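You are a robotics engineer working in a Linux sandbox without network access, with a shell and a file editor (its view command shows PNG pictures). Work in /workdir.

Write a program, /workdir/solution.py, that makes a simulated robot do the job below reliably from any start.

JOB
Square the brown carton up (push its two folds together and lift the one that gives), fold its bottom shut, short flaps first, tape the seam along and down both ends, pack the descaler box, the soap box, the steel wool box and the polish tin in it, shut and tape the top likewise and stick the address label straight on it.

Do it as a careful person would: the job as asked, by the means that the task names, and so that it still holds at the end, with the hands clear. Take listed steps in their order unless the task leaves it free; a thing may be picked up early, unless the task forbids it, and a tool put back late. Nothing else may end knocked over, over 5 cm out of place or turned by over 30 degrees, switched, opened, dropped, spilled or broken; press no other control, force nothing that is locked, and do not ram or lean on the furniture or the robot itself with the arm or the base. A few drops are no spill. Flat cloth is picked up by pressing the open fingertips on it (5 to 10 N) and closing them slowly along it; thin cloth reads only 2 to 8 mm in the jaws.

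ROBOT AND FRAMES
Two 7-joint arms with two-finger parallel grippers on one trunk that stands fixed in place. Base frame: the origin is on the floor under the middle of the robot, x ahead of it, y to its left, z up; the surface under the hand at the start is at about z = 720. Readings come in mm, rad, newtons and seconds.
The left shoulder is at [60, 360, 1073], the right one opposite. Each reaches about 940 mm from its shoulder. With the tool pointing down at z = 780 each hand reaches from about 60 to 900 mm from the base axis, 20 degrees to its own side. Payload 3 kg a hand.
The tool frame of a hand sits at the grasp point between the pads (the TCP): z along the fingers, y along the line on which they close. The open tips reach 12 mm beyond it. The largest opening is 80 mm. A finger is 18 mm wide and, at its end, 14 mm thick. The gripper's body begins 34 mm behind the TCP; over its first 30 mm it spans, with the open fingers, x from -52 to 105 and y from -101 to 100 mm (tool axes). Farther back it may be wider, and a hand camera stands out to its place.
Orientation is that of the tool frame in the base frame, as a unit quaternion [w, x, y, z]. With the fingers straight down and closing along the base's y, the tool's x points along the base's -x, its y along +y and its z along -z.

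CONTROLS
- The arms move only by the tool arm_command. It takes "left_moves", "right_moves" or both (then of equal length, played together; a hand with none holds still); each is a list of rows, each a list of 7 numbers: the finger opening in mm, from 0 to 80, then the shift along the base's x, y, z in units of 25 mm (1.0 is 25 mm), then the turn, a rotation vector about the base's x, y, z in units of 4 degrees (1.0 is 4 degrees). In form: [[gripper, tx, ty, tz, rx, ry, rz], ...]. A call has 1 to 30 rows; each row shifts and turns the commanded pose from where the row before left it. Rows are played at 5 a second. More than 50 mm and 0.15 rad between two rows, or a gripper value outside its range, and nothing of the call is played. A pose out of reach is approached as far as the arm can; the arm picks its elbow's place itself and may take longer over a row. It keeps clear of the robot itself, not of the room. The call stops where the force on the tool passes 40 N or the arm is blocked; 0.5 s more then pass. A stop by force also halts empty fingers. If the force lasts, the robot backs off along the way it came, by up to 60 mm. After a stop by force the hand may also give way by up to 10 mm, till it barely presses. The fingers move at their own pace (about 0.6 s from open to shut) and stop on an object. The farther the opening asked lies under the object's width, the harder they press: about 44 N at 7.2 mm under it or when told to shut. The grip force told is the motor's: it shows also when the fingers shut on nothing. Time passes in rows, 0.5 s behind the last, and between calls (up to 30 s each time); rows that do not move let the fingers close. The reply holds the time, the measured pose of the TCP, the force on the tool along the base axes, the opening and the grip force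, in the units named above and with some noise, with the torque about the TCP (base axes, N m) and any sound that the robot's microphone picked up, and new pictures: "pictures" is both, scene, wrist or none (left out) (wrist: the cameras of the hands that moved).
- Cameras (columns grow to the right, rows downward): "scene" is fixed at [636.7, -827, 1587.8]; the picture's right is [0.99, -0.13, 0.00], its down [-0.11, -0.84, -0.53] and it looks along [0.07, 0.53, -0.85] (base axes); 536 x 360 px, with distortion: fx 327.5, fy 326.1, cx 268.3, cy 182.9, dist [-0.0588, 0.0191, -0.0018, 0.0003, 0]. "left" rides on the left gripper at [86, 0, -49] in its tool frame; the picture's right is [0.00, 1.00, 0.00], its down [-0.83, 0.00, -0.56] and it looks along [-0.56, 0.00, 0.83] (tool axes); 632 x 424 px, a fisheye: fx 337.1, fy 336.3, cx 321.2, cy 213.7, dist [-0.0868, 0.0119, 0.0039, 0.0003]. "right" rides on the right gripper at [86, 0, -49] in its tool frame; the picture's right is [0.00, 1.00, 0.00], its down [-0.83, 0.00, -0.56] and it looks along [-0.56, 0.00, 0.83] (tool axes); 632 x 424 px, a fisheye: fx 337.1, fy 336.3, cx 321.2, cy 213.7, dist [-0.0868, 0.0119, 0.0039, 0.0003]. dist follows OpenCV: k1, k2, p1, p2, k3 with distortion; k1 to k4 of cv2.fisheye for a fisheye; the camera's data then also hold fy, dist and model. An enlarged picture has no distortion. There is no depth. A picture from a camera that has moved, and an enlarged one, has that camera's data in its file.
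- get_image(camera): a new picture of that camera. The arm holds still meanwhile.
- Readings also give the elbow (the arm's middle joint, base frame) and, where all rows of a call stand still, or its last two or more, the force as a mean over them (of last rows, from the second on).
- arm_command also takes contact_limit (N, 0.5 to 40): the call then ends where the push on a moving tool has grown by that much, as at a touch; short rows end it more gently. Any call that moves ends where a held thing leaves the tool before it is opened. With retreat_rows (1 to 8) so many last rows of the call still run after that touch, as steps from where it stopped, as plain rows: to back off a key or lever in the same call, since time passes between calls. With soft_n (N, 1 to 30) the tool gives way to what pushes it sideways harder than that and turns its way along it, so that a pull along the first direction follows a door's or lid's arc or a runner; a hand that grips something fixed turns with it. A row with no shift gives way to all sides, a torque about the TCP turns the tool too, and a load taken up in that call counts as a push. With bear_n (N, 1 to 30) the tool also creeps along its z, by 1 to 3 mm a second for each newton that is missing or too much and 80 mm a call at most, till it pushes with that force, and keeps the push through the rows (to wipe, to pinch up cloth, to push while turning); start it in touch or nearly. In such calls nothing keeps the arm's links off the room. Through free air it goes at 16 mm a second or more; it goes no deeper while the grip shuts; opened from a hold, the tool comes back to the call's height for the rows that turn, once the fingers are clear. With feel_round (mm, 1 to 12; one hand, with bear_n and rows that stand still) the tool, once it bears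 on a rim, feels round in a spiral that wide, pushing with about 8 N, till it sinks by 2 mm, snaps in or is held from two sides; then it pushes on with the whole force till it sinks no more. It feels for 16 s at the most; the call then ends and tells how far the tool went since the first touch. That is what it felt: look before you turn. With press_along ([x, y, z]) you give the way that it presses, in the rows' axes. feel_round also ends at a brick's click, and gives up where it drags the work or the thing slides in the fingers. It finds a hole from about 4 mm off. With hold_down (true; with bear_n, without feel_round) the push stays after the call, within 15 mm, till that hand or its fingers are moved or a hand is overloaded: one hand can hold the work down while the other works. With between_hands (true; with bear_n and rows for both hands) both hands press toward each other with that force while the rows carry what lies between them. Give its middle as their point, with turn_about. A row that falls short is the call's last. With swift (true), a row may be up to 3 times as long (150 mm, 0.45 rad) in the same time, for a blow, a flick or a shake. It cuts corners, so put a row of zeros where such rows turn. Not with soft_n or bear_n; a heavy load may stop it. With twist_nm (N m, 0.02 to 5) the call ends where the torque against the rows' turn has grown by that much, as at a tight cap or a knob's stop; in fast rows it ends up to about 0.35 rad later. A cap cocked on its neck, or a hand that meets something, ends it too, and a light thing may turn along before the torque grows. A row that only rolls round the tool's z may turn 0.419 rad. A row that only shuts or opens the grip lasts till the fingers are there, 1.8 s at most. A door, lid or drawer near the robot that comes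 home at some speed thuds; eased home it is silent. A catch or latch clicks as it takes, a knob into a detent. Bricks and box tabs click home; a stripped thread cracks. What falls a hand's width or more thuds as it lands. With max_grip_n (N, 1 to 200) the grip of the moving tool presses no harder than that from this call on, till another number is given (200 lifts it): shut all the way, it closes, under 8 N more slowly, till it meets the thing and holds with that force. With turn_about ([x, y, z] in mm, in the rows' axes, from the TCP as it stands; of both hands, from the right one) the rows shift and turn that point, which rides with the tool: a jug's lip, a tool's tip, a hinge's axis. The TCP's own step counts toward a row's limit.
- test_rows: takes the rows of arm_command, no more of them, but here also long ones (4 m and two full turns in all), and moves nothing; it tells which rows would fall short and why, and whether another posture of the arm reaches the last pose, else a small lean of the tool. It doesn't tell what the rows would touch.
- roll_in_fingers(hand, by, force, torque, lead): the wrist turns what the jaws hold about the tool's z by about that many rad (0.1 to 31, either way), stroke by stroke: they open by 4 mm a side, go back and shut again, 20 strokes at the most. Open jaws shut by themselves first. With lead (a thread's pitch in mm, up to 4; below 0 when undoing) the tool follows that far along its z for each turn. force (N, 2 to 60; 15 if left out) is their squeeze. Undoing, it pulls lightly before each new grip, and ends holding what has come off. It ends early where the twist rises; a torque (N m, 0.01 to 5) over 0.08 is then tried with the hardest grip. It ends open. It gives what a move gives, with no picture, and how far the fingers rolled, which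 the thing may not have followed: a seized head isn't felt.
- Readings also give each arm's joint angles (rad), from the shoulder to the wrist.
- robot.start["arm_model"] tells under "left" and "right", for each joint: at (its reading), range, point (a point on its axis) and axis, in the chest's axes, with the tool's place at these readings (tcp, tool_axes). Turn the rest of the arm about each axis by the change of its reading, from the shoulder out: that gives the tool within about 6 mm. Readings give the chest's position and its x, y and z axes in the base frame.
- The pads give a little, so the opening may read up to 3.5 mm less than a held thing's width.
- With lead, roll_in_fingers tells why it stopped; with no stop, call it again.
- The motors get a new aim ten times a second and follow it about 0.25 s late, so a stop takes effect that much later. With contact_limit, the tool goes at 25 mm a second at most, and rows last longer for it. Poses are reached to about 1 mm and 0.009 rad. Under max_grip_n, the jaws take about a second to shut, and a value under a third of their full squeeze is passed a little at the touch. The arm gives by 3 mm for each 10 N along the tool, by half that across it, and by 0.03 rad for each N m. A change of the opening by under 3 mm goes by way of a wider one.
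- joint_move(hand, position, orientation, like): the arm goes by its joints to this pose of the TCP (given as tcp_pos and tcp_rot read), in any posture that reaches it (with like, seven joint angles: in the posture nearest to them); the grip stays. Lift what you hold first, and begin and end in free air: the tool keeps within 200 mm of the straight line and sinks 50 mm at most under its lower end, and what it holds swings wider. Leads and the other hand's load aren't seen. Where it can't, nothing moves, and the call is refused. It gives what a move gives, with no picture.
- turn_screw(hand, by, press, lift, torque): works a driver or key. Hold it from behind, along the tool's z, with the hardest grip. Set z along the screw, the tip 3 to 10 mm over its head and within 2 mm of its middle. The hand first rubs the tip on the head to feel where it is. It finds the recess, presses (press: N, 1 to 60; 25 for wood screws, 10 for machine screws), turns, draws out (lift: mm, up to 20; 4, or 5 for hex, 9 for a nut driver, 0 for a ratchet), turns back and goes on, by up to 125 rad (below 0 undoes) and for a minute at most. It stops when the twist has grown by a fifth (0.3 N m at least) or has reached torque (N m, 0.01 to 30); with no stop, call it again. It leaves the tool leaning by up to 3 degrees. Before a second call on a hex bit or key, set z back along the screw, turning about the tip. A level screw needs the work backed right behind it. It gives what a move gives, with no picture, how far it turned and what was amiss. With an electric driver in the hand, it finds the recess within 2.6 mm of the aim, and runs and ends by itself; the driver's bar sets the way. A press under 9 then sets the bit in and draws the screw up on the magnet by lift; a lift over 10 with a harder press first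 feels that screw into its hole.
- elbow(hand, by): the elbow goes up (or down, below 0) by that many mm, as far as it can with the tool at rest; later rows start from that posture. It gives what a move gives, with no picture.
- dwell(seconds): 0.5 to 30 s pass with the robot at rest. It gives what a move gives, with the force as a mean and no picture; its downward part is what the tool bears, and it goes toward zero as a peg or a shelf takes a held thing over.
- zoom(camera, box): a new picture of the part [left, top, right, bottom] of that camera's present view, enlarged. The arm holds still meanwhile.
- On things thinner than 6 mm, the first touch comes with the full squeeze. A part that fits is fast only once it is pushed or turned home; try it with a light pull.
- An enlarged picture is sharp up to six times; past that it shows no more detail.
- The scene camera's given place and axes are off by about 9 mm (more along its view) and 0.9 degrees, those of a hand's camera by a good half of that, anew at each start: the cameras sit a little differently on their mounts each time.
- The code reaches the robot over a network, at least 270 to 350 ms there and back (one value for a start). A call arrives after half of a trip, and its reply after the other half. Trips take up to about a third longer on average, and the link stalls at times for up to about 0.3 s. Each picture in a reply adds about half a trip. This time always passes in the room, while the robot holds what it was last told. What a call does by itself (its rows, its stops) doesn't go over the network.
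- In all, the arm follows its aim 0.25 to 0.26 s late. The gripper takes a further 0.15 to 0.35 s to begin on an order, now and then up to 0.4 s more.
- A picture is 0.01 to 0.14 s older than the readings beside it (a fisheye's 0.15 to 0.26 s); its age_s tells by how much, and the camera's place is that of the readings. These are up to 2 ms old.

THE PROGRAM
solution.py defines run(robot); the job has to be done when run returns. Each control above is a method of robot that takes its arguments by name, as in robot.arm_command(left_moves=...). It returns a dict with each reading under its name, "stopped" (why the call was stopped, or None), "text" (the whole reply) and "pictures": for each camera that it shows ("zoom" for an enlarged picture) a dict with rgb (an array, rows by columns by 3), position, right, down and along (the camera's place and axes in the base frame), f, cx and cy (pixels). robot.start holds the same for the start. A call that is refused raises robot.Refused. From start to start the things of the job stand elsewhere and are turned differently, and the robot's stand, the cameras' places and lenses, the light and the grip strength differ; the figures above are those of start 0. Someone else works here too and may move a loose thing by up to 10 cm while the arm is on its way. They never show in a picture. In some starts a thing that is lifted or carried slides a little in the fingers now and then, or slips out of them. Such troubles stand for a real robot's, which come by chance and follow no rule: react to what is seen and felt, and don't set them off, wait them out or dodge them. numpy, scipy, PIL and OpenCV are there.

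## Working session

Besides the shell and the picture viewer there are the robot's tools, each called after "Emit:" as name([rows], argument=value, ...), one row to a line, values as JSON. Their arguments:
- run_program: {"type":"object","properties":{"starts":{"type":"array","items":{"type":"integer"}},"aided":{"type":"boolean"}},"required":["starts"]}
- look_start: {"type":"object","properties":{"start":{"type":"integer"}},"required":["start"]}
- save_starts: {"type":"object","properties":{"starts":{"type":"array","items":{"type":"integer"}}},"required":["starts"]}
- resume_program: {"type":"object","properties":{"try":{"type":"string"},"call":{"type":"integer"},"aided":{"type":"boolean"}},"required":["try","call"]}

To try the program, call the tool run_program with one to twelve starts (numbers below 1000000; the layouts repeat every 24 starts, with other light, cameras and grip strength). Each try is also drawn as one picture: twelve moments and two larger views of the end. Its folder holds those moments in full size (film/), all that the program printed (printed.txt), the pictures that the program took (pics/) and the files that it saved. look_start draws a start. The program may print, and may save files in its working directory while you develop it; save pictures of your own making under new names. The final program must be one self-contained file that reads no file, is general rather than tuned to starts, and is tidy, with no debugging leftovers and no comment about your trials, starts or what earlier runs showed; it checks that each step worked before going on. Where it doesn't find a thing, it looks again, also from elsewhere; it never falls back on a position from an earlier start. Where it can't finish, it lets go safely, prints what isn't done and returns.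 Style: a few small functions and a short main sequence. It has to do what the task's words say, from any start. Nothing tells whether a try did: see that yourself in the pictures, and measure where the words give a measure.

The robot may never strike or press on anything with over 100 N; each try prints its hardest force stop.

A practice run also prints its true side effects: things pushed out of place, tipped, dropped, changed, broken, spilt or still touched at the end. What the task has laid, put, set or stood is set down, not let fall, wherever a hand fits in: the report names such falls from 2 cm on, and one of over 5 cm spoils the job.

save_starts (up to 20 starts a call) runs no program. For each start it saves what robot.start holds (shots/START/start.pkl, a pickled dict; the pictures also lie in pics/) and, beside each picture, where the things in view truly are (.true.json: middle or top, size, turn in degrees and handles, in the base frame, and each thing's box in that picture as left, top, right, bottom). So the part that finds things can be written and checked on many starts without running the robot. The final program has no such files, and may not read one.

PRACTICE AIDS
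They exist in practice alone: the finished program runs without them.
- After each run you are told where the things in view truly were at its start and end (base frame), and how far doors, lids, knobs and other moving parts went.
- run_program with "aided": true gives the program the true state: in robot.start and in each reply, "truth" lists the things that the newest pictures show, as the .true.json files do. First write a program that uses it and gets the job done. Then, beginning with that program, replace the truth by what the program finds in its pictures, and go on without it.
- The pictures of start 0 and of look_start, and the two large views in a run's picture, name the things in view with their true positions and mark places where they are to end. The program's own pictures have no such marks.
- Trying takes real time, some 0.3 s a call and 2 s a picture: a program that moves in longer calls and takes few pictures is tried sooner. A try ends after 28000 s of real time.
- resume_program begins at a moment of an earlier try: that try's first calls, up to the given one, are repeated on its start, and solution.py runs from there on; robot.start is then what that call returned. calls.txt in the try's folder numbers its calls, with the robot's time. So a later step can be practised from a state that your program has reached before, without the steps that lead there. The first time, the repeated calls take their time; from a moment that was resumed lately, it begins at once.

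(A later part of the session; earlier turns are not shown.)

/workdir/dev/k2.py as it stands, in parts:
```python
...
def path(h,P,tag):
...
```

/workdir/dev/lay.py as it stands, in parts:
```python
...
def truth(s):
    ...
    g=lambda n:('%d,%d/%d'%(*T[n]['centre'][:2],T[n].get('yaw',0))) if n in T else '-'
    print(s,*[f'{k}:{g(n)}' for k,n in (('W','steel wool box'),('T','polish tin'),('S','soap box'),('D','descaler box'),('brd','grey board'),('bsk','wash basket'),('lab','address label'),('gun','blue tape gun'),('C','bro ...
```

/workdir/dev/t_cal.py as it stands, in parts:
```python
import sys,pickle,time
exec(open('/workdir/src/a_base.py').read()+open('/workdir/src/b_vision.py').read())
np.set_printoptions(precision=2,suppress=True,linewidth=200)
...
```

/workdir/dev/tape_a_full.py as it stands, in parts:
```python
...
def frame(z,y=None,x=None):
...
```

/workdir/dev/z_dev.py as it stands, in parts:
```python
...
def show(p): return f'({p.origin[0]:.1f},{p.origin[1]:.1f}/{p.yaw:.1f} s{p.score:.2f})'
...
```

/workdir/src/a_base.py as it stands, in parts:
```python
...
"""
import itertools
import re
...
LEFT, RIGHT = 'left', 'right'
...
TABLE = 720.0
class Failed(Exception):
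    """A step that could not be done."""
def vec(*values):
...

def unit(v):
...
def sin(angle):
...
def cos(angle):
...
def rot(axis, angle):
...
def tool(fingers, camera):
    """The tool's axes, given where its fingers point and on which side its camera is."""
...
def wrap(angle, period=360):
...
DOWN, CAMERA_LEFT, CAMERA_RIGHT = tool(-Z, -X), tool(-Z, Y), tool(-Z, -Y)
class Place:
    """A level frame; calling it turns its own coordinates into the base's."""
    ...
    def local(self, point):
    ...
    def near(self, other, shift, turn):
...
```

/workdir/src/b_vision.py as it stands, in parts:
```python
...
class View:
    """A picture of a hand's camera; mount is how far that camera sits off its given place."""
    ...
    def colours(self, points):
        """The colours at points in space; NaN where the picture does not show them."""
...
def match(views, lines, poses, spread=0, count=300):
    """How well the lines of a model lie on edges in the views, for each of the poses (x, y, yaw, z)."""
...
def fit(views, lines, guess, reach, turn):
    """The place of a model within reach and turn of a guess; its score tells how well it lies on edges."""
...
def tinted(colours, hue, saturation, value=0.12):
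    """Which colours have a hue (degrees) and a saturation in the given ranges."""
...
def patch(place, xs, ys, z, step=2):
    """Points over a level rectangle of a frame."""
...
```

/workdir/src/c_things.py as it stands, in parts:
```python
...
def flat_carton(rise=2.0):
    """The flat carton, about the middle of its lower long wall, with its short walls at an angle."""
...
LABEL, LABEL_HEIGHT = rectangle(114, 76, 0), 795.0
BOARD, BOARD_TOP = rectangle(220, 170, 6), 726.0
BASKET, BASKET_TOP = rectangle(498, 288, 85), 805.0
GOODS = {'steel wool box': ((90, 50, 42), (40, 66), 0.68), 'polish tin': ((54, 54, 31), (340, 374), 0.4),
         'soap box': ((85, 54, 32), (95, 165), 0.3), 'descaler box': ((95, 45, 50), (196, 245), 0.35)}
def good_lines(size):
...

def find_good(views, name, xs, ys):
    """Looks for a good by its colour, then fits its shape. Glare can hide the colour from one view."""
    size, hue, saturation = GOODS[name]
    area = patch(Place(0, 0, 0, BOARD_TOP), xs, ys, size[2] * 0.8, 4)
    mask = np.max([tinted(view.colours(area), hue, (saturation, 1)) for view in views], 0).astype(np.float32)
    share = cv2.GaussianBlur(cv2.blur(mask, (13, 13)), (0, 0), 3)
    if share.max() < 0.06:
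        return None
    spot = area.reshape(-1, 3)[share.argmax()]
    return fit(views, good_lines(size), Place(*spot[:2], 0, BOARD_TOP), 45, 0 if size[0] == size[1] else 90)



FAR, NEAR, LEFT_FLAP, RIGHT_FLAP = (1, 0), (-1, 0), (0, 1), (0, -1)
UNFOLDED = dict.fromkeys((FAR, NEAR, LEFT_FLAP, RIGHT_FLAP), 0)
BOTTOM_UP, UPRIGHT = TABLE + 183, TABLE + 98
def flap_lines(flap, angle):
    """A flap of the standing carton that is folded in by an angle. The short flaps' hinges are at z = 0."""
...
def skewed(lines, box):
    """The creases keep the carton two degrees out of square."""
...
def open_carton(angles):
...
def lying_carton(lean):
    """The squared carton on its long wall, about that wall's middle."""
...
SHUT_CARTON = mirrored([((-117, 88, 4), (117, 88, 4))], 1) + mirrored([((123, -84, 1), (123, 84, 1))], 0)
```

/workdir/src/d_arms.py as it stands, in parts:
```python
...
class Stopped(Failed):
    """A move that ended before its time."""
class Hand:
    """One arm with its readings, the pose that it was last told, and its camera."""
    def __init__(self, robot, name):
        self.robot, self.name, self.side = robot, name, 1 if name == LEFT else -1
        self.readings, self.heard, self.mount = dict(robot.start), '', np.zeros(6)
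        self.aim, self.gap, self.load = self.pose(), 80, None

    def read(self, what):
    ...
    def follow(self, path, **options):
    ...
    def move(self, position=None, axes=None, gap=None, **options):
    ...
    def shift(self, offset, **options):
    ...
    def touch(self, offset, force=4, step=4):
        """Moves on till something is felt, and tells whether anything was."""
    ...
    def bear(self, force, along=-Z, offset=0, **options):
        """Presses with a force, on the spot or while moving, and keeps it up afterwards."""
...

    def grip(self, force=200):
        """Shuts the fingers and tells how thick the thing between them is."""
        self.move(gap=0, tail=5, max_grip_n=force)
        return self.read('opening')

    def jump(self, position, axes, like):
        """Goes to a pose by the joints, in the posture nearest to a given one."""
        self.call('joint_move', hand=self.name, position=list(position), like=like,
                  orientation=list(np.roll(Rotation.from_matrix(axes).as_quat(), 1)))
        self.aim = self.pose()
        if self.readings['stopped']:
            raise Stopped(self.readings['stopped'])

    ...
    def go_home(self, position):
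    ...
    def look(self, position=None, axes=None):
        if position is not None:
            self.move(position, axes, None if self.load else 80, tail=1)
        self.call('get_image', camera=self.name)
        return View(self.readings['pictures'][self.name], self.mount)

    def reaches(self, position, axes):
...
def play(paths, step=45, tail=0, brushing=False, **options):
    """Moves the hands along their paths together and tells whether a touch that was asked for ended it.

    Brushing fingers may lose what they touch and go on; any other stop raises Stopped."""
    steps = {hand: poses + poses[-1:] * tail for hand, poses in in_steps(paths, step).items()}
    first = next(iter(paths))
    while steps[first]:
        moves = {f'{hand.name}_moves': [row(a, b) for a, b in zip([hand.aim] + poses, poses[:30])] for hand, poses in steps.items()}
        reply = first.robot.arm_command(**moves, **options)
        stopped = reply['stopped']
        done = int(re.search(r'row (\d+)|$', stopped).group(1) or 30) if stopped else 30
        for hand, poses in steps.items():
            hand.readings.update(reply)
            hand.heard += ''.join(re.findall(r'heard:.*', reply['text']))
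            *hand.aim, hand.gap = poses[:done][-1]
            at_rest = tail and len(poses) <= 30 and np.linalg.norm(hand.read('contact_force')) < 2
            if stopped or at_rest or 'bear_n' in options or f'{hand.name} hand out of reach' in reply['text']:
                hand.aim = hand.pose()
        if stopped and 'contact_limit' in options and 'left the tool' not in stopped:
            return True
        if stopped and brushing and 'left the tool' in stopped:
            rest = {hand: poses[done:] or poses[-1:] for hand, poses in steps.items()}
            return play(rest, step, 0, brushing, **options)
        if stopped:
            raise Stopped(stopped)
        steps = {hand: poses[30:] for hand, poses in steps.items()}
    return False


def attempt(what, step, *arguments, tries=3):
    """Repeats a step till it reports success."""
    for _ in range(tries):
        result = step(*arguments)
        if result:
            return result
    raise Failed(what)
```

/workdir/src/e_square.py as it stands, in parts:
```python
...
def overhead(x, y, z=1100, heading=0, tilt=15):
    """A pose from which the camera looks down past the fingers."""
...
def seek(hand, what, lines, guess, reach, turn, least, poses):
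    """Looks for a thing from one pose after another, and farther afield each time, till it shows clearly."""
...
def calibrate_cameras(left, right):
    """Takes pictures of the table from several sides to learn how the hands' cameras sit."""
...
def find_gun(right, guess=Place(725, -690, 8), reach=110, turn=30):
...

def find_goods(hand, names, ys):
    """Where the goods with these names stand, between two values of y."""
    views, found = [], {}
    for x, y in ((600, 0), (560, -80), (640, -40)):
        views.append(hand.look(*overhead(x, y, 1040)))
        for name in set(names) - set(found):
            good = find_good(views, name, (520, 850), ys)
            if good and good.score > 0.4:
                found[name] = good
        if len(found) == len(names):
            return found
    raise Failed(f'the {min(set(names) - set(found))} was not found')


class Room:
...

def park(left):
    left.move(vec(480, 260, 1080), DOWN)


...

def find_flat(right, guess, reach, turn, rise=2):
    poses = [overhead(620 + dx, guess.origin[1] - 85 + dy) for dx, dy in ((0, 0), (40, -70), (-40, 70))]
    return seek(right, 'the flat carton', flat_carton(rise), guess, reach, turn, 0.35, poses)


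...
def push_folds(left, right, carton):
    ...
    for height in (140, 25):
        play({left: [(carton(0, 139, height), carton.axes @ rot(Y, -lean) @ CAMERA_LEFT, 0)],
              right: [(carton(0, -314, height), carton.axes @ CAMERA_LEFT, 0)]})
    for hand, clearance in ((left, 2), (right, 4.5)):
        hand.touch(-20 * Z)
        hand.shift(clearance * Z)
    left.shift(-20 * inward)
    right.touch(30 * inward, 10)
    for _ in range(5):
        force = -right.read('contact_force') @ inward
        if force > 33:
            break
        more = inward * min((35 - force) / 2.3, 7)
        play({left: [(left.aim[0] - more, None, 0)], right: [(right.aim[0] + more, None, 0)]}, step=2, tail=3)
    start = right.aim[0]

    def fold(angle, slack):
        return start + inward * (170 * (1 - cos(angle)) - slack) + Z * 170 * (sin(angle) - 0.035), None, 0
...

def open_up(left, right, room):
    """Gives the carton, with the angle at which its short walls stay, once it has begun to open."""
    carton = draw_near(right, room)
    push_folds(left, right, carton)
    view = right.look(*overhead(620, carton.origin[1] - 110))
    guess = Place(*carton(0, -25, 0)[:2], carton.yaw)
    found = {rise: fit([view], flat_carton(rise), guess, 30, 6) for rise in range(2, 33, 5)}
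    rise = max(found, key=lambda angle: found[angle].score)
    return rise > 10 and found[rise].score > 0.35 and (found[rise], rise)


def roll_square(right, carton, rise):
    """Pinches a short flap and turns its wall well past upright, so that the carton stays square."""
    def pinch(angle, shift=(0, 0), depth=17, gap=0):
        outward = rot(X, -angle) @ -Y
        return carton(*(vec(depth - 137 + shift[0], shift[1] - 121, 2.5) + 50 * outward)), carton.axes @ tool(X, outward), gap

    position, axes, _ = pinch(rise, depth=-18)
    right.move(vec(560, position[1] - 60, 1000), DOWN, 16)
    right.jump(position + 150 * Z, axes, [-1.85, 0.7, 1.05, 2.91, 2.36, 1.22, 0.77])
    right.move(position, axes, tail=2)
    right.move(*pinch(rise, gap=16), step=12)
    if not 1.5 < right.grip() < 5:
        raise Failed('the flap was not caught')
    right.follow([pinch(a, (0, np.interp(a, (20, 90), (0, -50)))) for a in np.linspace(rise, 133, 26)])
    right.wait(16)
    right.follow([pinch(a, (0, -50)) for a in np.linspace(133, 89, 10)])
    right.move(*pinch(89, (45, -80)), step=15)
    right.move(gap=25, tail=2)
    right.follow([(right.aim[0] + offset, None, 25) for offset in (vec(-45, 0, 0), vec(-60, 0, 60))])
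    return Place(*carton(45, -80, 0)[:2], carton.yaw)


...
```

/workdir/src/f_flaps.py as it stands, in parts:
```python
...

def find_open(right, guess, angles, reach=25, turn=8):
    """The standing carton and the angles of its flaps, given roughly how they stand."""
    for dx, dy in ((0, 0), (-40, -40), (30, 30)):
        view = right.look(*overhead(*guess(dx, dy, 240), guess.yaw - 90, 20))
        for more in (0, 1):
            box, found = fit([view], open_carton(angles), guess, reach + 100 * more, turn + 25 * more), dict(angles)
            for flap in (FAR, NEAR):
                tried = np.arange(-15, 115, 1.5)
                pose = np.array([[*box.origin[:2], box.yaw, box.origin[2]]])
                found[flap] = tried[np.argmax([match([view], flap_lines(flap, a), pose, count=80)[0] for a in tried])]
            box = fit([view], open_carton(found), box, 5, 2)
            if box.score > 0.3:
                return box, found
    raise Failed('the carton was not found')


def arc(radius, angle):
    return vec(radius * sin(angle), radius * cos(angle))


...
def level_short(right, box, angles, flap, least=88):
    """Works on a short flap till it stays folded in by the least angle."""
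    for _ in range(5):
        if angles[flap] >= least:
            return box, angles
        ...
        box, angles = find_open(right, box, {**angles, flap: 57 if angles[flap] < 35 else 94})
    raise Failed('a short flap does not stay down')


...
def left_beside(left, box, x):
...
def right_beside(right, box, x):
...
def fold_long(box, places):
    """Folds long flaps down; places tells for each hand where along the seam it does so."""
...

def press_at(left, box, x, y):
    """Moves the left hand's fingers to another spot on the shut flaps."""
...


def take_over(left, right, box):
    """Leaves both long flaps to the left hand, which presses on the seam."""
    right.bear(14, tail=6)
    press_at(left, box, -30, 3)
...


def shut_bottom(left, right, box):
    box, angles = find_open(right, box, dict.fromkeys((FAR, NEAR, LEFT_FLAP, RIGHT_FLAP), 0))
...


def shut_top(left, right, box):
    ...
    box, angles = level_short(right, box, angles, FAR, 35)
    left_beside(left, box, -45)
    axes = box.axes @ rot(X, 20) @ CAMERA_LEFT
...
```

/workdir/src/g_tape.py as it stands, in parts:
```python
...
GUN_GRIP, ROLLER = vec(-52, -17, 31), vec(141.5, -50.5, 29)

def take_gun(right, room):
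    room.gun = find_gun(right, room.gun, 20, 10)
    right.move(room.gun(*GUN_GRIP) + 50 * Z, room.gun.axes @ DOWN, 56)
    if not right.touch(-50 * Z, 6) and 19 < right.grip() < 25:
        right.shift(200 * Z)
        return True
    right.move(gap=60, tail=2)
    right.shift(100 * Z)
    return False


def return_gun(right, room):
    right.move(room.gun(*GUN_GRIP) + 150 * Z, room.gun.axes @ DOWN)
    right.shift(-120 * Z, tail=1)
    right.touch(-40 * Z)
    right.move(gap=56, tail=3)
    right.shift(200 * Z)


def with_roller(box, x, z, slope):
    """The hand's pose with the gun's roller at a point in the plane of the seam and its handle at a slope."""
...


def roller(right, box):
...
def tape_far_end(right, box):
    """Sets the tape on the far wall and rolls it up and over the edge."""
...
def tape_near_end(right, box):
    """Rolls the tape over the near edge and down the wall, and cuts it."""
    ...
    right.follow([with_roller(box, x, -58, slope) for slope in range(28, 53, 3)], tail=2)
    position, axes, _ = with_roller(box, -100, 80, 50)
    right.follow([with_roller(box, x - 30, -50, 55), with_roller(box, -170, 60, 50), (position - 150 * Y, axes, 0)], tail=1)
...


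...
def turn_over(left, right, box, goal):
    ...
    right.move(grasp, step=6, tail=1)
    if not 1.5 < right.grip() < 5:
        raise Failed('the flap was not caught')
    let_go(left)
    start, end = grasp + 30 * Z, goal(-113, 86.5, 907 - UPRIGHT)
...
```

```bash
cd /workdir && cp -r src /tmp/src_056 && python3 - <<'E'
import re
def sub(f,a,b,n=1):
    s=open(f).read(); assert a in s,(f,a); open(f,'w').write(s.replace(a,b,n))
def cut(f,a,b,new):
    s=open(f).read(); i=s.index(a); j=s.index(b,i) if b else len(s); open(f,'w').write(s[:i]+new+s[j:])
# things
cut('src/c_things.py','def find_good(','FAR, NEAR, LEFT_FLAP','''def spot_good(view, name, floor, xs, ys):
    """Where the colour of a good shows most over a part of a floor; None if it does not show."""
    size, hue, saturation = GOODS[name]
    area = patch(floor, xs, ys, size[2] * 0.8, 4)
    mask = tinted(view.colours(area), hue, (saturation, 1)).astype(np.float32)
    share = cv2.GaussianBlur(cv2.blur(mask, (13, 13)), (0, 0), 3)
    return area.reshape(-1, 3)[share.argmax()] if share.max() > 0.06 else None


''')
# arms
cut('src/d_arms.py','    def grip(self','    def jump(','''    def grip(self, least, most, force=200):
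        """Shuts the fingers and tells whether they hold something of the expected thickness."""
        self.move(gap=0, tail=5, max_grip_n=force)
        self.load = least < self.read('opening') < most
        return self.load

    def release(self, gap):
        self.load = False
        self.move(gap=min(gap, 80), tail=3, brushing=True)

    def withdraw(self):
        """Sets down what the hand still holds and backs away."""
        if self.load:
            self.touch(Z * (TABLE + 25 - self.aim[0][2]))
        self.release(self.read('opening') + 12)
        self.shift(-45 * self.aim[1][:, 2], step=15, brushing=True)
        self.rise(1020, brushing=True)

''')
sub('src/d_arms.py',"self.pose(), 80, None","self.pose(), 80, False")
sub('src/d_arms.py',"""        if stopped and 'contact_limit' in options""","""            if stopped and f'{hand.name} hand): the held thing left' in stopped:
                hand.load = False
        if stopped and 'contact_limit' in options""")
cut('src/d_arms.py','def attempt(',None,'''def attempt(what, step, left, right, *arguments, tries=3):
    """Repeats a step till it reports success; after a move that was stopped the right hand backs away first."""
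    for _ in range(tries):
        try:
            if step(left, right, *arguments):
                return
        except Stopped:
            right.withdraw()
            right.go_home(vec(560, right.aim[0][1], 1080))
    raise Failed(what)
''')
# square
cut('src/e_square.py','def find_goods(','def park(','''def find_label(hand, guess, reach, turn):
    poses = [overhead(guess.origin[0] - 200 + dx, guess.origin[1] + 60 * hand.side + dy, 1020, -15 * hand.side, 0)
             for dx, dy in ((0, 0), (-40, -50), (-40, 50))]
    return seek(hand, 'the address label', LABEL, guess, reach, turn, 0.5, poses)


class Room:
    """Where the carton and the things round it were last seen."""

    def __init__(self, left, right):
        poses = [overhead(640, 60), overhead(600, 160)]
        self.basket = seek(left, 'the basket', BASKET, Place(800, 280, 0), 110, 6, 0.4, poses)
        self.basket_edge = min(self.basket(x, -144, 0)[1] for x in (-249, 249))
        self.board, self.goods = None, {}
        self.find_goods(left, GOODS)
        middle = np.mean([good.origin for good in self.goods.values()], 0)
        self.board = seek(left, 'the board', BOARD, Place(*middle[:2], 0), 40, 90, 0.4, poses)
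        self.board_edge = min(self.board(x, y, 0)[1] for x in (-110, 110) for y in (-85, 85))
        self.label = find_label(left, Place(880, 20, 0, LABEL_HEIGHT), 120, 35)
        park(left)
        self.gun = find_gun(right)
        self.carton, self.rise = find_flat(right, Place(710, -290, 0), 120, 32)

    def floor(self, point):
        """The height of the board or the table under a point."""
        return BOARD_TOP if not self.board or (np.abs(self.board.local(point)[:2]) < (110, 85)).all() else TABLE

    def workplace(self, height):
        """Where both hands can work on the standing carton."""
        return Place(635, min(-310, self.board_edge - 110), 0, height)

    def find_good(self, view, name):
        """Looks for a good by its colour, then fits its shape."""
        spot, size = spot_good(view, name, Place(0, 0, 0, BOARD_TOP), (520, 850), (-330, self.basket_edge - 5)), GOODS[name][0]
        if spot is not None:
            good = fit([view], good_lines(size), Place(*spot[:2], 0, self.floor(spot)), 45, 0 if size[0] == size[1] else 90)
            return good if good.score > 0.4 else None

    def find_goods(self, hand, names):
        missing = set(names)
        for x, y in ((600, 0), (560, -80), (640, -40), (580, -160)):
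            view = hand.look(*overhead(x, y, 1040))
            found = {name: self.find_good(view, name) for name in missing}
            self.goods.update({name: good for name, good in found.items() if good})
            missing = {name for name in missing if not found[name]}
            if not missing:
                return
        raise Failed(f'the {min(missing)} was not found')


''')
cut('src/e_square.py','def find_flat(','    for _ in range(5):\n        force','''def find_flat(right, guess, reach, turn, rises=(2,)):
    """The carton that is not yet square, and the angle at which its short walls rise."""
    for dx, dy in ((0, 0), (40, -70), (-40, 70)):
        view = right.look(*overhead(620 + dx, guess.origin[1] - 85 + dy))
        for more in (0, 1):
            found = {rise: fit([view], flat_carton(rise), guess, reach + 100 * more, turn + 30 * more) for rise in rises}
            rise = max(found, key=lambda angle: found[angle].score)
            if found[rise].score > 0.38:
                return found[rise], rise
    raise Failed('the flat carton was not found')


def draw_near(right, room):
    """Slides the flat carton to the table's edge, between the board and the tape gun.

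    It turns when it is drawn by one end."""
    least, most = room.gun(34, 8, 0)[1] + 369, room.board_edge - 145
    spare = min(10, (most - least) / 2)
    goal = Place(606, np.clip(-250, least + spare, most - spare), 0)
    for _ in range(10):
        carton = room.carton
        way = goal(0, -170, 0) - carton(0, -170, 0)
        if (np.abs(way[:2]) < (6, 8)).all() and abs(carton.yaw) < 4.5:
            return
        y, axes = -85, carton.axes
        if abs(carton.yaw) > 3.5:
            y, axes = max((70, -240), key=lambda end: np.linalg.norm(goal(0, end, 0) - carton(0, end, 0))), goal.axes
            way = goal(0, y, 0) - carton(0, y, 0)
        right.move(carton(0, y, 70 + 170 * sin(room.rise)), carton.axes @ CAMERA_LEFT, 70)
        right.move(carton(0, y, 32), step=15)
        right.move(bear_n=6, tail=6)
        right.move(right.aim[0] + 1.06 * way + 2.5 * unit(way), axes @ CAMERA_LEFT, step=12, bear_n=6)
        right.shift(70 * Z)
        room.carton, room.rise = find_flat(right, Place(*(carton.origin + way)[:2], carton.yaw / 2), 50, 6 + abs(carton.yaw) / 2,
                                           {2, room.rise})
    raise Failed('the flat carton does not slide to the edge')


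def push_folds(left, right, carton):
    """Pushes the two folds together and lifts the right one as it gives."""
    lean = np.interp(carton.origin[1], (-380, -320), (15, 0))
    inward = carton.axes[:, 1]
    for height, options in ((125, {}), (12, {'tail': 2}), (0, {'step': 3, 'tail': 1, 'contact_limit': 6})):
        play({left: [(carton(0, 135, 14.5 + 13 * sin(lean) + height), carton.axes @ rot(Y, -lean) @ CAMERA_LEFT, 0)],
              right: [(carton(0, -314, 16.5 + height), carton.axes @ CAMERA_LEFT, 0)]}, **options)
    left.shift(-16 * inward)
    right.touch(30 * inward, 10)
''')
cut('src/e_square.py','def open_up(','    def pinch(','''def roll_square(right, carton, rise):
    """Pinches a short flap and turns its wall well past upright, so that the carton stays square."""
''')
sub('src/e_square.py','''    if not 1.5 < right.grip() < 5:
        raise Failed('the flap was not caught')
    right.follow([pinch''','''    if not right.grip(1.5, 5):
        raise Stopped('the flap was not caught')
    right.follow([pinch''')
cut('src/e_square.py','    right.move(gap=25, tail=2)',None,'''    right.release(25)
    right.follow([(right.aim[0] + offset, None, 25) for offset in (vec(-45, 0, 0), vec(-60, 0, 60))])
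    return Place(*carton(45, -80, 0)[:2], carton.yaw)


def make_square(left, right, room):
    """Opens the carton if it is still flat, and rolls it square if it has opened."""
    if room.rise is None:
        room.carton, room.rise = find_flat(right, room.carton, 60, 8, (2, 12, 22, 37, 52, 67, 82))
    if room.rise < 30:
        draw_near(right, room)
    carton, rise, room.rise = room.carton, room.rise, None
    if rise < 10:
        push_folds(left, right, carton)
        carton, rise = find_flat(right, Place(*carton(0, -25, 0)[:2], carton.yaw), 30, 6, range(2, 33, 5))
    room.carton = roll_square(right, carton, rise) if rise > 10 else carton
    return rise > 10


def find_lying(left, guess):
    poses = [overhead(x, guess.origin[1] + dy, 1100, -90, -10) for x, dy in ((600, 330), (540, 280), (640, 400))]
    carton = seek(left, 'the squared carton', lying_carton(0), guess, 15, 6, 0.3, poses)
    park(left)
    return carton


def stand_up(left, right, room):
    """Takes the lying carton by its upper long flap and stands it on its top flaps."""
    carton, goal = find_lying(left, room.carton), room.workplace(BOTTOM_UP)
    fingers = rot(Z, 30) @ carton.axes[:, 0]
    grasp, axes = carton(-123, 0, 175), tool(fingers, np.cross(Z, fingers))
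    right.jump(grasp - 60 * fingers, axes, [-0.6, 0.3, 0.1, 2.7, 2.1, 1.5, -1.5])
    right.move(gap=40, tail=1)
    right.move(grasp, axes, step=15)
    if not right.grip(1.5, 5):
        raise Stopped('the flap was not caught')
    start, end = grasp + vec(10, 0, 50), goal(8, 85, 1003 - BOTTOM_UP)
    right.follow([(start + (end - start) * t + Z * 60 * sin(180 * t), rot(Z, 90 * t) @ rot(Y, 90 * t) @ rot(Z, -carton.yaw * t) @ axes, 0)
                  for t in np.linspace(0, 1, 22)], tail=2)
    right.touch(-40 * Z)
    right.release(30)
    right.shift(120 * Z)
    room.carton = goal
    return True


def square_up(left, right, room):
    attempt('the carton does not open', make_square, left, right, room, tries=4)
    attempt('the carton was not stood up', stand_up, left, right, room)
''')
# flaps
cut('src/f_flaps.py','def find_open(','def arc(','''def find_open(right, guess, angles, side=1):
    """The standing carton and the angles of its flaps, given roughly how they stand; the camera is on one side of it."""
    for dx, dy in ((0, 0), (-40, -40), (30, 30)):
        view = right.look(*overhead(*guess(dx, dy, 255), guess.yaw - 90 * side, 8 if right.load else 20))
        for more in (0, 1):
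            box, found = fit([view], skewed(open_carton(angles), guess), guess, 25 + 100 * more, 8 + 25 * more), dict(angles)
            for flap in (FAR, NEAR):
                tried = np.arange(-15, 115, 1.5)
                pose = np.array([[*box.origin[:2], box.yaw, box.origin[2]]])
                found[flap] = tried[np.argmax([match([view], skewed(flap_lines(flap, a), box), pose, count=80)[0] for a in tried])]
            box = fit([view], skewed(open_carton(found), box), box, 5, 2)
            if box.score > 0.3:
                return box, found
    raise Failed('the carton was not found')


def draw_in(right, room, box, angles):
    """Draws the open carton by its right flap to where both hands can work on it."""
    goal = room.workplace(box.origin[2])
    for _ in range(3):
        if box.near(goal, 20, 6) and box.origin[1] > min(-335, goal.origin[1] - 8):
            return box, angles
        right.move(box(0, -86.5, 125), box.axes @ DOWN, 36)
        if not right.touch(-50 * Z) and right.grip(1.5, 5):
            right.move(goal(0, -86.5, 75), DOWN, step=8, tail=2)
        right.release(36)
        right.shift(80 * Z)
        box, angles = find_open(right, goal, angles)
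    raise Failed('the carton does not come to its place')


''')
cut('src/f_flaps.py','def press_at(','def take_over(','''def press_at(left, box, x, y, force=16):
    """Moves the left hand's fingers to a spot on the shut flaps and presses there."""
    left.shift(22 * Z, tail=1, brushing=True)
    left.move(box(x, y, 42), step=25, brushing=True)
    left.touch(-25 * Z)
    left.bear(force, tail=6)


def lift_off(left):
    left.follow([(left.aim[0] + offset, None, 0) for offset in (vec(0, 0, 30), vec(0, 200, 150))], brushing=True)


''')
cut('src/f_flaps.py','def shut_bottom(','    left_beside(left, box, -45)','''def shut_bottom(left, right, room):
    box, angles = draw_in(right, room, *find_open(right, room.carton, UNFOLDED))
    for flap in (FAR, NEAR, FAR):
        box, angles = level_short(right, box, angles, flap)
    room.carton = box = draw_in(right, room, box, angles)[0]
    right_beside(right, box, 15)
    left_beside(left, box, -15)
    fold_long(box, {left: -15, right: 15})
    take_over(left, right, box)


def shut_top(left, right, room):
    """The goods keep the far flap from being creased, so the right hand holds it till a long flap lies on it."""
    box, angles = draw_in(right, room, *find_open(right, room.carton, UNFOLDED))
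    box, angles = level_short(right, box, angles, NEAR)
    box, angles = level_short(right, box, angles, FAR, 35)
    room.carton = box = draw_in(right, room, box, angles)[0]
''')
sub('src/f_flaps.py','''    take_over(left, right, box)
    return box
''','''    take_over(left, right, box)
''')
sub('src/f_flaps.py','''    raise Failed('a short flap does not stay down')''','''    raise Failed('a short flap does not stay down')''')
# tape
cut('src/g_tape.py','def take_gun(','def with_roller(','''def take_gun(right, room):
    room.gun = find_gun(right, room.gun, 20, 10)
    right.move(room.gun(*GUN_GRIP) + 50 * Z, room.gun.axes @ DOWN, 56)
    if right.touch(-50 * Z, 6) or not right.grip(19, 25):
        right.release(60)
    right.shift(200 * Z)
    return right.load


def return_gun(right, room):
    right.move(room.gun(*GUN_GRIP) + 150 * Z, room.gun.axes @ DOWN)
    right.shift(-120 * Z, tail=1)
    right.touch(-40 * Z)
    right.release(56)
    right.shift(200 * Z)


''')
cut('src/g_tape.py','    position, axes, _ = with_roller(box, -100, 80, 50)',None,'''    right.follow([with_roller(box, x - 30, -50, 55), with_roller(box, -170, 60, 50)])


def run_gun(left, right, box):
    """Tells whether tape was heard to come off the roll all the way, and to be cut only at the end."""
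    right.heard = ''
    tape_far_end(right, box)
    if 'rip' not in right.heard or 'snap' in right.heard:
        return False
    press_at(left, box, -30, 76)
    right.heard = ''
    right.bear(8, offset=box.axes[:, 0] * (-109 - roller(right, box)[0]), step=8)
    if right.heard.count('rip') < 3 or 'snap' in right.heard:
        return False
    tape_near_end(right, box)
    return 'snap' in right.heard


def lay_tape(left, right, room):
    """Lays one strip with the gun, which goes back to its place whatever comes of it."""
    box = room.carton
    if not take_gun(right, room):
        return False
    try:
        return run_gun(left, right, box)
    except Stopped:
        return False
    finally:
        position, axes, _ = with_roller(box, -100, 80, 50)
        right.shift(Z * max(65 - roller(right, box)[2], 0), step=20)
        right.move(position - 150 * Y, axes, tail=1)
        right.aim = right.pose()
        return_gun(right, room)


def find_shut(right, guess):
    poses = [overhead(*guess(dx, dy, 240), guess.yaw - 90, 20) for dx, dy in ((0, 0), (-40, -40), (30, 30))]
    return seek(right, 'the taped carton', skewed(SHUT_CARTON, guess), guess, 20, 8, 0.3, poses)


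def tape_seam(left, right, room):
    """Tapes the seam that the left hand holds, and sees that the flaps then stay shut by themselves."""
    attempt('the tape does not take', lay_tape, left, right, room, tries=4)
    lift_off(left)
    room.carton = find_shut(right, room.carton)


# ---------------------------------------------------------------- turning the carton over

def pinch_leg(left, right, room):
    """Pinches the right top flap from the near end, while the left hand keeps the carton from sliding."""
    box = room.carton
    axes, grasp = box.axes @ tool(X, Z), box(-107, -86.5, 744 - BOTTOM_UP)
    way = [vec(560, -680, 950), vec(460, -600, 850), grasp + vec(-60, -20, 26), grasp - 40 * box.axes[:, 0]]
    right.move(vec(620, -680, 1000), DOWN, 32)
    press_at(left, box, -30, 0, 20)
    right.jump(way[0], axes, [-1.8, 1.0, 0.9, 2.7, 2.3, 1.16, -0.63])
    right.follow([(position, axes, 32) for position in way[1:]], tail=2)
    right.move(grasp, step=6, tail=1)
    right.grip(1.5, 5)
    lift_off(left)
    if not right.load:
        right.release(32)
        right.follow([(position, axes, 32) for position in way[::-1]], brushing=True)
        right.go_home(vec(600, -680, 1050))
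        room.carton = find_shut(right, box)
    return right.load


def turn_over(left, right, room):
    """Rolls the carton over onto its taped bottom, far enough from the goods for the hand to get at them."""
    attempt('a top flap was not caught', pinch_leg, left, right, room)
    left.go_home(vec(480, 260, 1080))
    box, (start, axes) = room.carton, right.aim
    nearest = min(good.origin[1] for name, good in room.goods.items() if 'box' in name)
    room.carton = Place(635, min(-315, nearest - 203, room.board_edge - 110), 0, UPRIGHT)
    start, end = start + 30 * Z, room.carton(-113, 86.5, 907 - UPRIGHT)
    right.follow([(start + (end - start) * t + Z * 40 * sin(180 * t), rot(Z, -box.yaw * t) @ rot(box.axes[:, 0], 180 * t) @ axes, 0)
                  for t in np.linspace(0, 1, 29)], tail=2)
    right.touch(-40 * Z)
    right.release(16)
    right.shift(-50 * X, step=8)
    start = right.aim[0]
    right.follow([(start + vec(0, -175, 15) * t, rot(X, 180 - 180 * t) @ tool(X, Z), 16) for t in np.linspace(0, 1, 7)]
                 + [(vec(465, -620, 900), None, 16), (vec(560, -680, 950), None, 16)])
    right.go_home(vec(600, -680, 1050))
    room.carton = find_open(right, room.carton, UNFOLDED)[0]
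''')
E
cat > src/h_pack.py <<'E'


# ---------------------------------------------------------------- packing

# For each good: where the fingertips hold it (along it, over its foot), the tool's pitch, and the fingers' place and axes
# in the carton. The near end stays empty, because the near flap is creased into it.
PACKING = {'steel wool box': (7, 25, 0, vec(19, 26.5, -92), CAMERA_RIGHT),
           'polish tin': (0, 16, -10, vec(4, -41, -94.5), rot(Y, 6) @ rot(X, -10) @ CAMERA_LEFT),
           'soap box': (10, 16, 0, vec(2, 26.5, -94.5), rot(Y, 3) @ CAMERA_RIGHT),
           'descaler box': (5, 30, 0, vec(2, 26.5, -62.5), CAMERA_RIGHT)}


def block(xs, ys, zs):
    return np.array(list(itertools.product(np.linspace(*xs, 5), np.linspace(*ys, 11), zs)))


def hand_shape(gap):
    """Points on the fingertips, the fingers' links, the hand's body and its camera, in the tool's frame."""
    half = np.vstack([block((-9, 9), (gap / 2, gap / 2 + 14), [12]), block((-9, 9), (gap / 2, gap / 2 + 37), [-28]),
                      block((-22, 22), (0, 101), [-34, -108]), block((70, 105), (0, 45), [-50, -88]),
                      block((-52, -28), (0, 30), [-50, -88])])
    return np.vstack([half, half * (1, -1, 1)])


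def obstacles(room, but):
    """The things on the table as (place, half length, half width, top)."""
    feeder = Place(*room.label(14, 0, 0)[:2], room.label.yaw)
    return [(room.basket, 250, 145, BASKET_TOP), (feeder, 72, 60, LABEL_HEIGHT + 1), (room.carton, 128, 90, UPRIGHT + 90)] + [
        (good, GOODS[name][0][0] / 2, GOODS[name][0][1] / 2, good.origin[2] + GOODS[name][0][2])
        for name, good in room.goods.items() if name != but]


def clearance(points, things):
    return min(np.c_[np.abs(place.local(points)[:, :2]) - (length, width), points[:, 2] - top].max(1).min()
               for place, length, width, top in things)


class Hold:
    """A way to hold a good: turned about the upright, rolled about its length and pitched about the closing line."""

    def __init__(self, hand, name, turn, height, roll, pitch):
        offset, best_height, best_pitch = PACKING[name][:3]
        self.hand, self.turn, self.height, self.gap = hand, turn, height, GOODS[name][0][1] + 14
        self.axes = rot(Z, turn) @ rot(X, roll) @ rot(Y, best_pitch + pitch) @ DOWN
        self.tip, self.shape = rot(Z, turn) @ vec(-offset, 0, height), hand_shape(self.gap)
        self.fits_in = hand.side < 0 and np.hypot(roll, pitch) < 9 and height >= best_height
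        self.cost = 100 * (not self.fits_in) + abs(roll) * height / 12 + abs(pitch) / 2 + abs(height - best_height) / 3 + abs(turn) / 60

    def pose(self, good):
        axes = good.axes @ self.axes
        return good(*self.tip) - 12 * axes[:, 2], axes

    def free(self, good, things):
        position, axes = self.pose(good)
        if abs(wrap(good.yaw + self.turn)) > 115 or not self.hand.reaches(position, axes):
            return False
        points = position + self.shape @ axes.T
        return points[:, 2].min() > good.origin[2] + 0.5 and clearance(points, things) > 2.5


def holds(left, right, name):
    """The ways to hold a good, the best first."""
    length, width, height = GOODS[name][0]
    turns = range(-90, 91, 30) if length == width else (0, 180)
    ways = itertools.product((right, left), [name], turns, {16, PACKING[name][1], height - 14},
                             (0, -6, 6, -12, 12, -18, 18), (0, -6, 6, -15, 15, -25, 25))
    return sorted((Hold(*way) for way in ways), key=lambda hold: hold.cost)


def free_spot(room, name, hold, direct):
    """The nearest place to which a good can be brought in one hold and from which it can be packed in another."""
    good, things, (length, width, _) = room.goods[name], obstacles(room, name), GOODS[name][0]
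    foot = block((-length / 2 - 6, length / 2 + 6), (-width / 2 - 6, width / 2 + 6), [0])
    spots = [Place(x, y, good.yaw + turn, room.floor(vec(x, y, 0)))
             for x in range(575, 780, 12) for y in range(-200, 120, 12) for turn in (0, -30, 30, -60, 60)]
    for spot in sorted(spots, key=lambda spot: np.linalg.norm(spot.origin - good.origin) + abs(spot.yaw - good.yaw)):
        points = spot.origin + foot @ spot.axes.T
        if clearance(points, things) < 4 or len({room.floor(point) for point in points}) > 1 or not hold.free(spot, things):
            continue
        nearby = [Place(*(spot.origin[:2] + off), spot.yaw, spot.origin[2]) for off in vec((6, 6), (-6, -6))]
        if all(any(way.free(place, things) for way in direct) for place in nearby):
            return spot


def plan_pick(left, right, room, name):
    """How to hold a good, and where to put it first if it cannot go into the carton in that hold."""
    ways, things = holds(left, right, name), obstacles(room, name)
    free = [hold for hold in ways if hold.free(room.goods[name], things)]
    if free and free[0].fits_in:
        return free[0], None
    for hold in free[:12]:
        spot = free_spot(room, name, hold, [way for way in ways if way.fits_in and way.cost < 6])
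        if spot:
            return hold, spot
    raise Failed(f'there is no room to take hold of the {name}')


def pick(room, name, hold):
    """Takes a good, provided that a close look shows it still in its place."""
    hand, good = hold.hand, room.goods[name]
    position, axes = hold.pose(good)
    hand.move(vec(*position[:2] - 0.05 * (position[:2] - (60, 360 * hand.side)), 1000), axes, 80)
    seen = room.find_good(hand.look(position + 115 * Z), name)
    if seen:
        seen = Place(*seen.origin[:2], good.yaw + wrap(seen.yaw - good.yaw, 180), seen.origin[2])
    if seen and seen.near(good, 10, 10):
        room.goods[name] = seen
        position, axes = hold.pose(seen)
        hand.move(position + 50 * Z, axes, hold.gap, tail=2)
        if hand.touch(-50 * Z, 5, 5) or not hand.grip(25, hold.gap - 3, 30):
            hand.release(hold.gap)
        hand.shift(70 * Z, step=20)
    return hand.load


def put_down(hold, spot):
    hand, (position, axes) = hold.hand, hold.pose(spot)
    hand.follow([(position + Z * height, axes, 0) for height in (75, 20)], step=20)
    hand.touch(-28 * Z, 3)
    hand.release(hold.gap)
    hand.shift(80 * Z, step=20)


def inside(box, x, y, z, axes, gap):
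    """The pose with the fingertips at a point in the carton."""
    return box(x, y, z) - 12 * box.axes @ axes[:, 2], box.axes @ axes, gap


def lower_in(right, room, name, hold):
    """Lowers the held good into the carton and lets it go, unless it meets something on the way."""
    (x, y, floor), axes = PACKING[name][3:]
    room.carton = box = find_open(right, room.carton, UNFOLDED, -np.sign(y))[0]
    way = [(min(x, 8), 0.6 * y, hold.height + 104), (min(x, 8), 0.6 * y, hold.height + 70), (min(x, 8), y, 55),
           (min(x, 8), y, 15), (x, y, -10)]
    right.move(*inside(box, *way[0], axes, 0), tail=2)
    right.follow([inside(box, *at, axes, 0) for at in way[1:] + [(x, y, floor + hold.height - 8)]], step=6, contact_limit=4)
    tips = box.local(right.aim[0])[2] - 12
    if tips < floor + hold.height + 14:
        right.release(right.read('opening') + 9)
        if name == 'steel wool box':
            push_to_far_end(right, box)
    right.follow([inside(box, *at, axes, None) for at in way[::-1] if at[2] > tips] + [inside(box, 0, 0, 230, axes, None)],
                 step=20, brushing=True)
    return not right.load


def push_to_far_end(right, box):
    """The hand is too wide to reach the carton's end, so the fingers push the good there as they open."""
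    def tip(x, z, lean, gap):
        return inside(box, x, 26.5, z, rot(Y, lean) @ CAMERA_RIGHT, gap)
    right.follow([tip(14, -35, 0, None), tip(0, -35, 0, 0), tip(-22, -35, 10, 0)], step=15, tail=2, brushing=True)
    right.move(*tip(-22, -64, 10, 0), step=5, contact_limit=3)
    right.follow([tip(12, -64, 0, gap) for gap in range(0, 71, 10)], step=5, tail=3, brushing=True)
    right.move(*tip(6, -60, 0, 60), tail=1, brushing=True)


def is_packed(right, room, name):
    """Whether a good shows in the carton."""
    box = room.carton
    view = right.look(*overhead(*box(0, 0, 255), box.yaw - 90 * np.sign(right.aim[1][1, 0]), 15))
    return spot_good(view, name, Place(*box.origin[:2], box.yaw, box.origin[2] + PACKING[name][3][2]), (-115, 115), (-80, 80)) is not None


def pack(left, right, room, name):
    """Packs one good, by way of a better place on the table if the right hand cannot take it straight."""
    room.find_goods(right, room.goods)
    hold, spot = plan_pick(left, right, room, name)
    if spot:
        if hold.hand is left:
            right.move(vec(560, -400, 1080), DOWN)
        if pick(room, name, hold):
            put_down(hold, spot)
        hold.hand.rise(1000)
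        park(left)
        return False
    if not pick(room, name, hold):
        right.rise(1000)
        return False
    right.rise(990, step=30)
    heading = wrap(room.goods[name].yaw + hold.turn) + 90 * np.sign(PACKING[name][3][1])
    right.move(*overhead(620, (right.aim[0][1] + room.carton.origin[1]) / 2, 1040, heading / 2, 0))
    if not any(lower_in(right, room, name, hold) for _ in range(3)):
        right.move(axes=DOWN)
        right.move(hold.pose(room.goods[name])[0] + 220 * Z, hold.pose(room.goods[name])[1])
        put_down(hold, room.goods[name])
        raise Failed(f'the {name} does not go into the carton')
    return is_packed(right, room, name)


def pack_goods(left, right, room):
    for name in PACKING:
        attempt(f'the {name} was not packed', pack, left, right, room, name, tries=6)
        del room.goods[name]
E
cat > src/i_label.py <<'E'


# ---------------------------------------------------------------- the label

def label_pinch(frame, x, y, z, pitch, swing, gap=0):
    """The pose with the fingertips at a point, pointing ahead and down and swung sideways in the label's plane."""
    axes = frame.axes @ tool(vec(cos(pitch), 0, -sin(pitch)), -Y) @ rot(Y, -swing)
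    return frame(x, y, z) - 12 * axes[:, 2], axes, gap


def brightness(view, label):
    return np.nanmedian(view.colours(patch(label, (-20, 45), (-28, 28), 0)))


def peel_label(left, right, room):
    """Pinches the label's free end and peels it off the feeder, which then shows dark."""
    room.label = label = find_label(right, room.label, 15, 8)
    before = brightness(right.view, label)
    room.swing = next((a for a in (0, 8, 16) if right.reaches(*label_pinch(label, -30, 10, 15, 40, a)[:2])), 24)

    def tip(x, z, gap=0):
        return label_pinch(label, x, 0, z, 40, room.swing, gap)
    right.move(vec(660, -220, 1040), DOWN, 40)
    right.jump(vec(700, -200, 1000), tip(0, 0)[1], [0.3, 0.88, -0.02, 1.4, -1.42, 0.36, 0.18])
    right.follow([tip(-103, 90, 40), tip(-83, 6, 40)], tail=2)
    right.move(*tip(-43, 4, 40), step=8, tail=2)
    right.follow([tip(-43 + 5 * t, 4 + 11.5 * t, 40 - 40 * t) for t in np.arange(1, 9) / 8], tail=5, max_grip_n=200)
    right.follow([tip(-48, 30), tip(-68, 70)], step=6, brushing=True)
    right.move(*tip(-108, 140), step=15, tail=1, brushing=True)
    if brightness(right.look(), label) < 0.6 * before:
        return True
    right.release(40)
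    right.go_home(vec(660, -220, 1040))
    return False


def lay_label(right, room):
    """Lets the label's hanging end down on the left top flap and lays the rest of it behind."""
    def tip(x, z, pitch, gap=0):
        return label_pinch(room.carton, x, 42, z + 6.5, pitch, room.swing, gap)
    right.follow([tip(0, 150, 50), tip(-5, 110, 50)], step=25, tail=2, brushing=True)
    right.follow([tip(-5, 85, 50), tip(-20, 65, 52), tip(-33, 45, 55), tip(-40, 25, 55)], step=6, tail=2, brushing=True)
    right.follow([tip(-40, 25, 55, gap) for gap in (4, 8, 12)], tail=3, brushing=True)
    right.follow([tip(-80, 24, 55, 12), tip(-95, 60, 55, 12)], step=4, brushing=True)
    right.move(*tip(-60, 200, 55, 12))
    right.go_home(room.carton(0, 0, 240))


def find_laid_label(right, box):
    poses = [overhead(*box(dx, dy, 200), box.yaw - 90, 20) for dx, dy in ((0, 20), (-40, -20), (30, 40))]
    return seek(right, 'the label on the carton', LABEL, Place(*box(0, 42, 0)[:2], box.yaw, box.origin[2] + 7), 25, 12, 0.4, poses)


def stick_label(left, right, room):
    left.go_home(vec(480, 260, 1080))
    attempt('the label does not come off the feeder', peel_label, left, right, room)
    lay_label(right, room)
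    label = find_laid_label(right, room.carton)
    for x in (44, 15, -15, -44):
        right.move(label(x, 0, 28), label.axes @ DOWN, 30, tail=1)
        right.touch(-26 * Z, 7, 3)
        right.shift(18 * Z)
    right.shift(100 * Z)
    box = find_shut(right, room.carton)
    if abs(find_laid_label(right, box).yaw - box.yaw) > 8:
        raise Failed('the label is not straight')
E
cat > src/y_main.py <<'E'


# ---------------------------------------------------------------- the job

STEPS = (('square the carton up', square_up), ('fold the bottom shut', shut_bottom), ('tape the bottom', tape_seam),
         ('turn the carton over', turn_over), ('pack the goods', pack_goods), ('fold the top shut', shut_top),
         ('tape the top', tape_seam), ('stick the label on', stick_label))


def run(robot):
    left, right = Hand(robot, LEFT), Hand(robot, RIGHT)
    to_do = list(STEPS)
    try:
        calibrate_cameras(left, right)
        room = Room(left, right)
        while to_do:
            to_do[0][1](left, right, room)
            del to_do[0]
    except (Failed, robot.Refused) as trouble:
        print(f'Stopped: {trouble}. Not done:', ', '.join(what for what, _ in to_do))
        for hand in (right, left):
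            with contextlib.suppress(Failed, robot.Refused):
                hand.withdraw()
E
python3 - <<'E'
def sub(f,a,b,n=1):
    s=open(f).read(); assert a in s,(f,a); open(f,'w').write(s.replace(a,b,n))
sub('/workdir/src/a_base.py','import itertools','import contextlib\nimport itertools')
sub('/workdir/src/d_arms.py',"        return View(self.readings['pictures'][self.name], self.mount)","        self.view = View(self.readings['pictures'][self.name], self.mount)\n        return self.view")
sub('/workdir/src/d_arms.py',"self.aim, self.gap, self.load = self.pose(), 80, False","self.aim, self.gap, self.load, self.view = self.pose(), 80, False, None")
E
grep -n "held thing left" -r runs/056_start21/log.txt | head -2
```

```text
110:114 262s level_short/crease_short:667  r[736,-341,875] F[0,0,0] M[0.0,0.0,-0.0] g20.1 STOP row 6 (right hand): the held thing left the tool; the commanded pose is now the measured  
128:132 303s level_short/crease_short:667  r[522,-355,875] F[1,1,0] M[-0.0,-0.0,-0.0] g23.1 STOP row 6 (right hand): the held thing left the tool; the commanded pose is now the measured  
```

```bash
cd /workdir && cat > dev/t_plan.py <<'E'
import sys,glob,time; sys.path.insert(0,'/workdir/dev')
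exec(''.join(open(f).read() for f in sorted(glob.glob('/workdir/src/[a-i]_*.py'))))
from lay import truth
class H:
    reaches=Hand.reaches
    def __init__(s,side): s.side=side
L,R=H(1),H(-1)
for s in map(int,sys.argv[1:]) if len(sys.argv)>1 else range(21):
    T=truth(s); room=Room.__new__(Room); P=lambda n,dy=0,z=720:Place(*T[n]['centre'][:2],T[n]['yaw']+dy,z)
    room.goods={n:Place(*T[n]['centre'][:2],wrap(T[n]['yaw'],180) if 'box' in n else 0,726) for n in GOODS}
    m=np.mean([g.origin for g in room.goods.values()],0); room.board=Place(m[0],m[1],T['soap box']['yaw'])
    room.board_edge=min(room.board(x,y,0)[1] for x in(-110,110) for y in(-85,85))
    top=max(max(g.origin[1] for g in room.goods.values())+60,T['address label']['centre'][1]+85)
    room.basket=P('wash basket',90) if 'wash basket' in T else Place(800,min(y for y in(205,255,305,355,405) if y-144>=top),0)
    room.label=P('address label',90,795)
    nearest=min(g.origin[1] for n,g in room.goods.items() if 'box' in n)
    room.carton=Place(640,min(-315,nearest-203,room.board_edge-110),0,UPRIGHT)
    o=[]; t0=time.time()
    for n in PACKING:
        for k in range(3):
            try: h,spot=plan_pick(L,R,room,n)
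            except Failed as e: o.append(n[:2]+' FAIL'); break
            Rr=rot(Z,-h.turn)@h.axes@DOWN.T; e=np.round(Rotation.from_matrix(Rr).as_euler('XYZ',degrees=True))
            o.append(f"{n[:2]}:{'L' if h.hand is L else 'R'}t{h.turn}h{h.height}r{e[0]:.0f}p{e[1]:.0f}"+(f'->({spot.origin[0]:.0f},{spot.origin[1]:.0f},{spot.yaw:.0f},{spot.origin[2]-720:.0f})' if spot else ''))
            if not spot: break
            room.goods[n]=spot
        del room.goods[n]
    print(s,'box%.0f bsk%.0f'%(room.carton.origin[1],room.basket.origin[1]),*o,'%.0fs'%(time.time()-t0))
E
python3 dev/t_plan.py
```

```text
0 box-380 bsk205 st:Rt0h25r-0p0 po:Rt0h16r-0p-10 so:Rt0h16r-0p0 de:Rt0h30r-0p0 4s
1 box-315 bsk305 st:Rt0h25r6p0 po:Rt60h16r-6p-10 so:Rt0h16r-0p0 de:Rt0h30r-0p0 3s
2 box-315 bsk305 st:Rt0h25r-0p0 po:Rt0h16r-0p-10 so:Rt0h16r-0p0 de:Rt0h30r6p0 3s
3 box-315 bsk305 st:Lt0h28r-6p0->(623,76,78,0) st:Rt0h25r-0p0 po:Rt0h16r-0p-10 so:Rt0h16r-0p0 de:Rt0h30r-0p0 5s
4 box-335 bsk205 st:Rt0h25r-0p0 po:Rt0h16r-0p-10 so:Rt0h16r-0p0 de:Rt0h36r-0p0 4s
5 box-315 bsk355 st:Rt0h25r-0p0 po:Rt0h16r-0p-10 so:Rt0h16r12p0->(647,88,-14,6) so:Rt0h16r-0p0 de:Lt0h30r-0p0->(719,64,-14,6) de:Rt0h30r-0p-6 5s
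6 box-315 bsk305 st:Rt0h25r-0p0 po:Rt60h16r-0p-10 so:Rt0h16r-12p0->(683,64,82,6) so:Rt0h16r-0p0 de:Rt0h30r-0p0 5s
7 box-315 bsk355 st:Rt0h25r-0p0 po:Rt0h16r-0p-10 so:Rt0h16r18p0->(623,88,-3,6) so:Rt0h16r-0p0 de:Lt0h36r-0p0->(707,88,-3,6) de:Rt0h30r-0p-6 4s
8 box-315 bsk305 st:Rt0h25r-0p0 po:Rt0h16r-0p-10 so:Rt0h18r12p0->(623,40,-5,6) so:Rt0h16r-0p0 de:Rt0h30r6p-6 4s
9 box-315 bsk355 st:Rt0h25r-0p0 po:Rt0h16r-0p-10 so:Rt0h16r18p0->(623,88,-5,6) so:Rt0h16r-0p0 de:Lt0h36r-0p0->(707,88,-5,6) de:Rt0h30r-0p-6 4s
10 box-315 bsk305 st:Rt0h25r-0p0 po:Rt0h16r-0p-10 so:Rt0h16r12p0->(647,40,0,6) so:Rt0h16r-0p0 de:Lt0h36r-0p0->(743,40,0,6) de:Rt0h30r-0p-6 6s
11 box-340 bsk205 st:Rt0h25r-0p0 po:Rt-60h16r0p-10 so:Rt0h16r-0p0 de:Rt0h30r-0p0 4s
12 box-315 bsk305 st:Rt0h25r-0p0 po:Rt0h16r-0p-10 so:Rt0h16r-0p0 de:Rt0h30r-0p0 3s
13 box-315 bsk305 st:Rt0h25r-0p0 po:Rt0h16r-0p-10 so:Rt0h16r12p0->(623,40,-2,6) so:Rt0h16r-0p0 de:Rt0h30r6p-6 3s
14 box-315 bsk305 st:Rt0h25r-0p0 po:Rt0h16r-0p-10 so:Rt0h16r-0p0 de:Rt0h30r-0p0 3s
15 box-315 bsk305 st:Rt0h25r-0p0 po:Rt0h16r-0p-10 so:Rt0h16r-0p0 de:Rt0h30r-0p-6 3s
16 box-315 bsk305 st:Rt0h25r-0p0 po:Rt30h16r-0p-10 so:Rt0h16r-18p0->(731,52,53,6) so:Rt0h16r-0p-6 de:Rt0h30r-0p0 4s
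17 box-315 bsk205 st:Rt0h25r-0p0 po:Rt0h16r-0p-10 so:Rt0h16r18p0->(659,-56,-2,6) so:Rt0h16r-0p0 de:Rt0h30r6p0 4s
18 box-315 bsk255 st:Rt0h25r-0p0 po:Rt0h16r-0p-10 so:Rt0h18r12p0->(599,-8,-10,6) so:Rt0h16r-0p0 de:Rt0h36r-0p0 5s
19 box-315 bsk305 st:Rt0h25r-0p0 po:Rt0h16r-0p-10 so:Rt0h18r12p0->(635,40,-16,6) so:Rt0h16r-0p0 de:Rt0h30r6p-6 6s
20 box-315 bsk305 st:Rt0h25r-0p0 po:Rt0h16r-0p-10 so:Rt0h16r12p0->(623,40,0,6) so:Rt0h16r-0p0 de:Rt0h30r6p-6 5s
```

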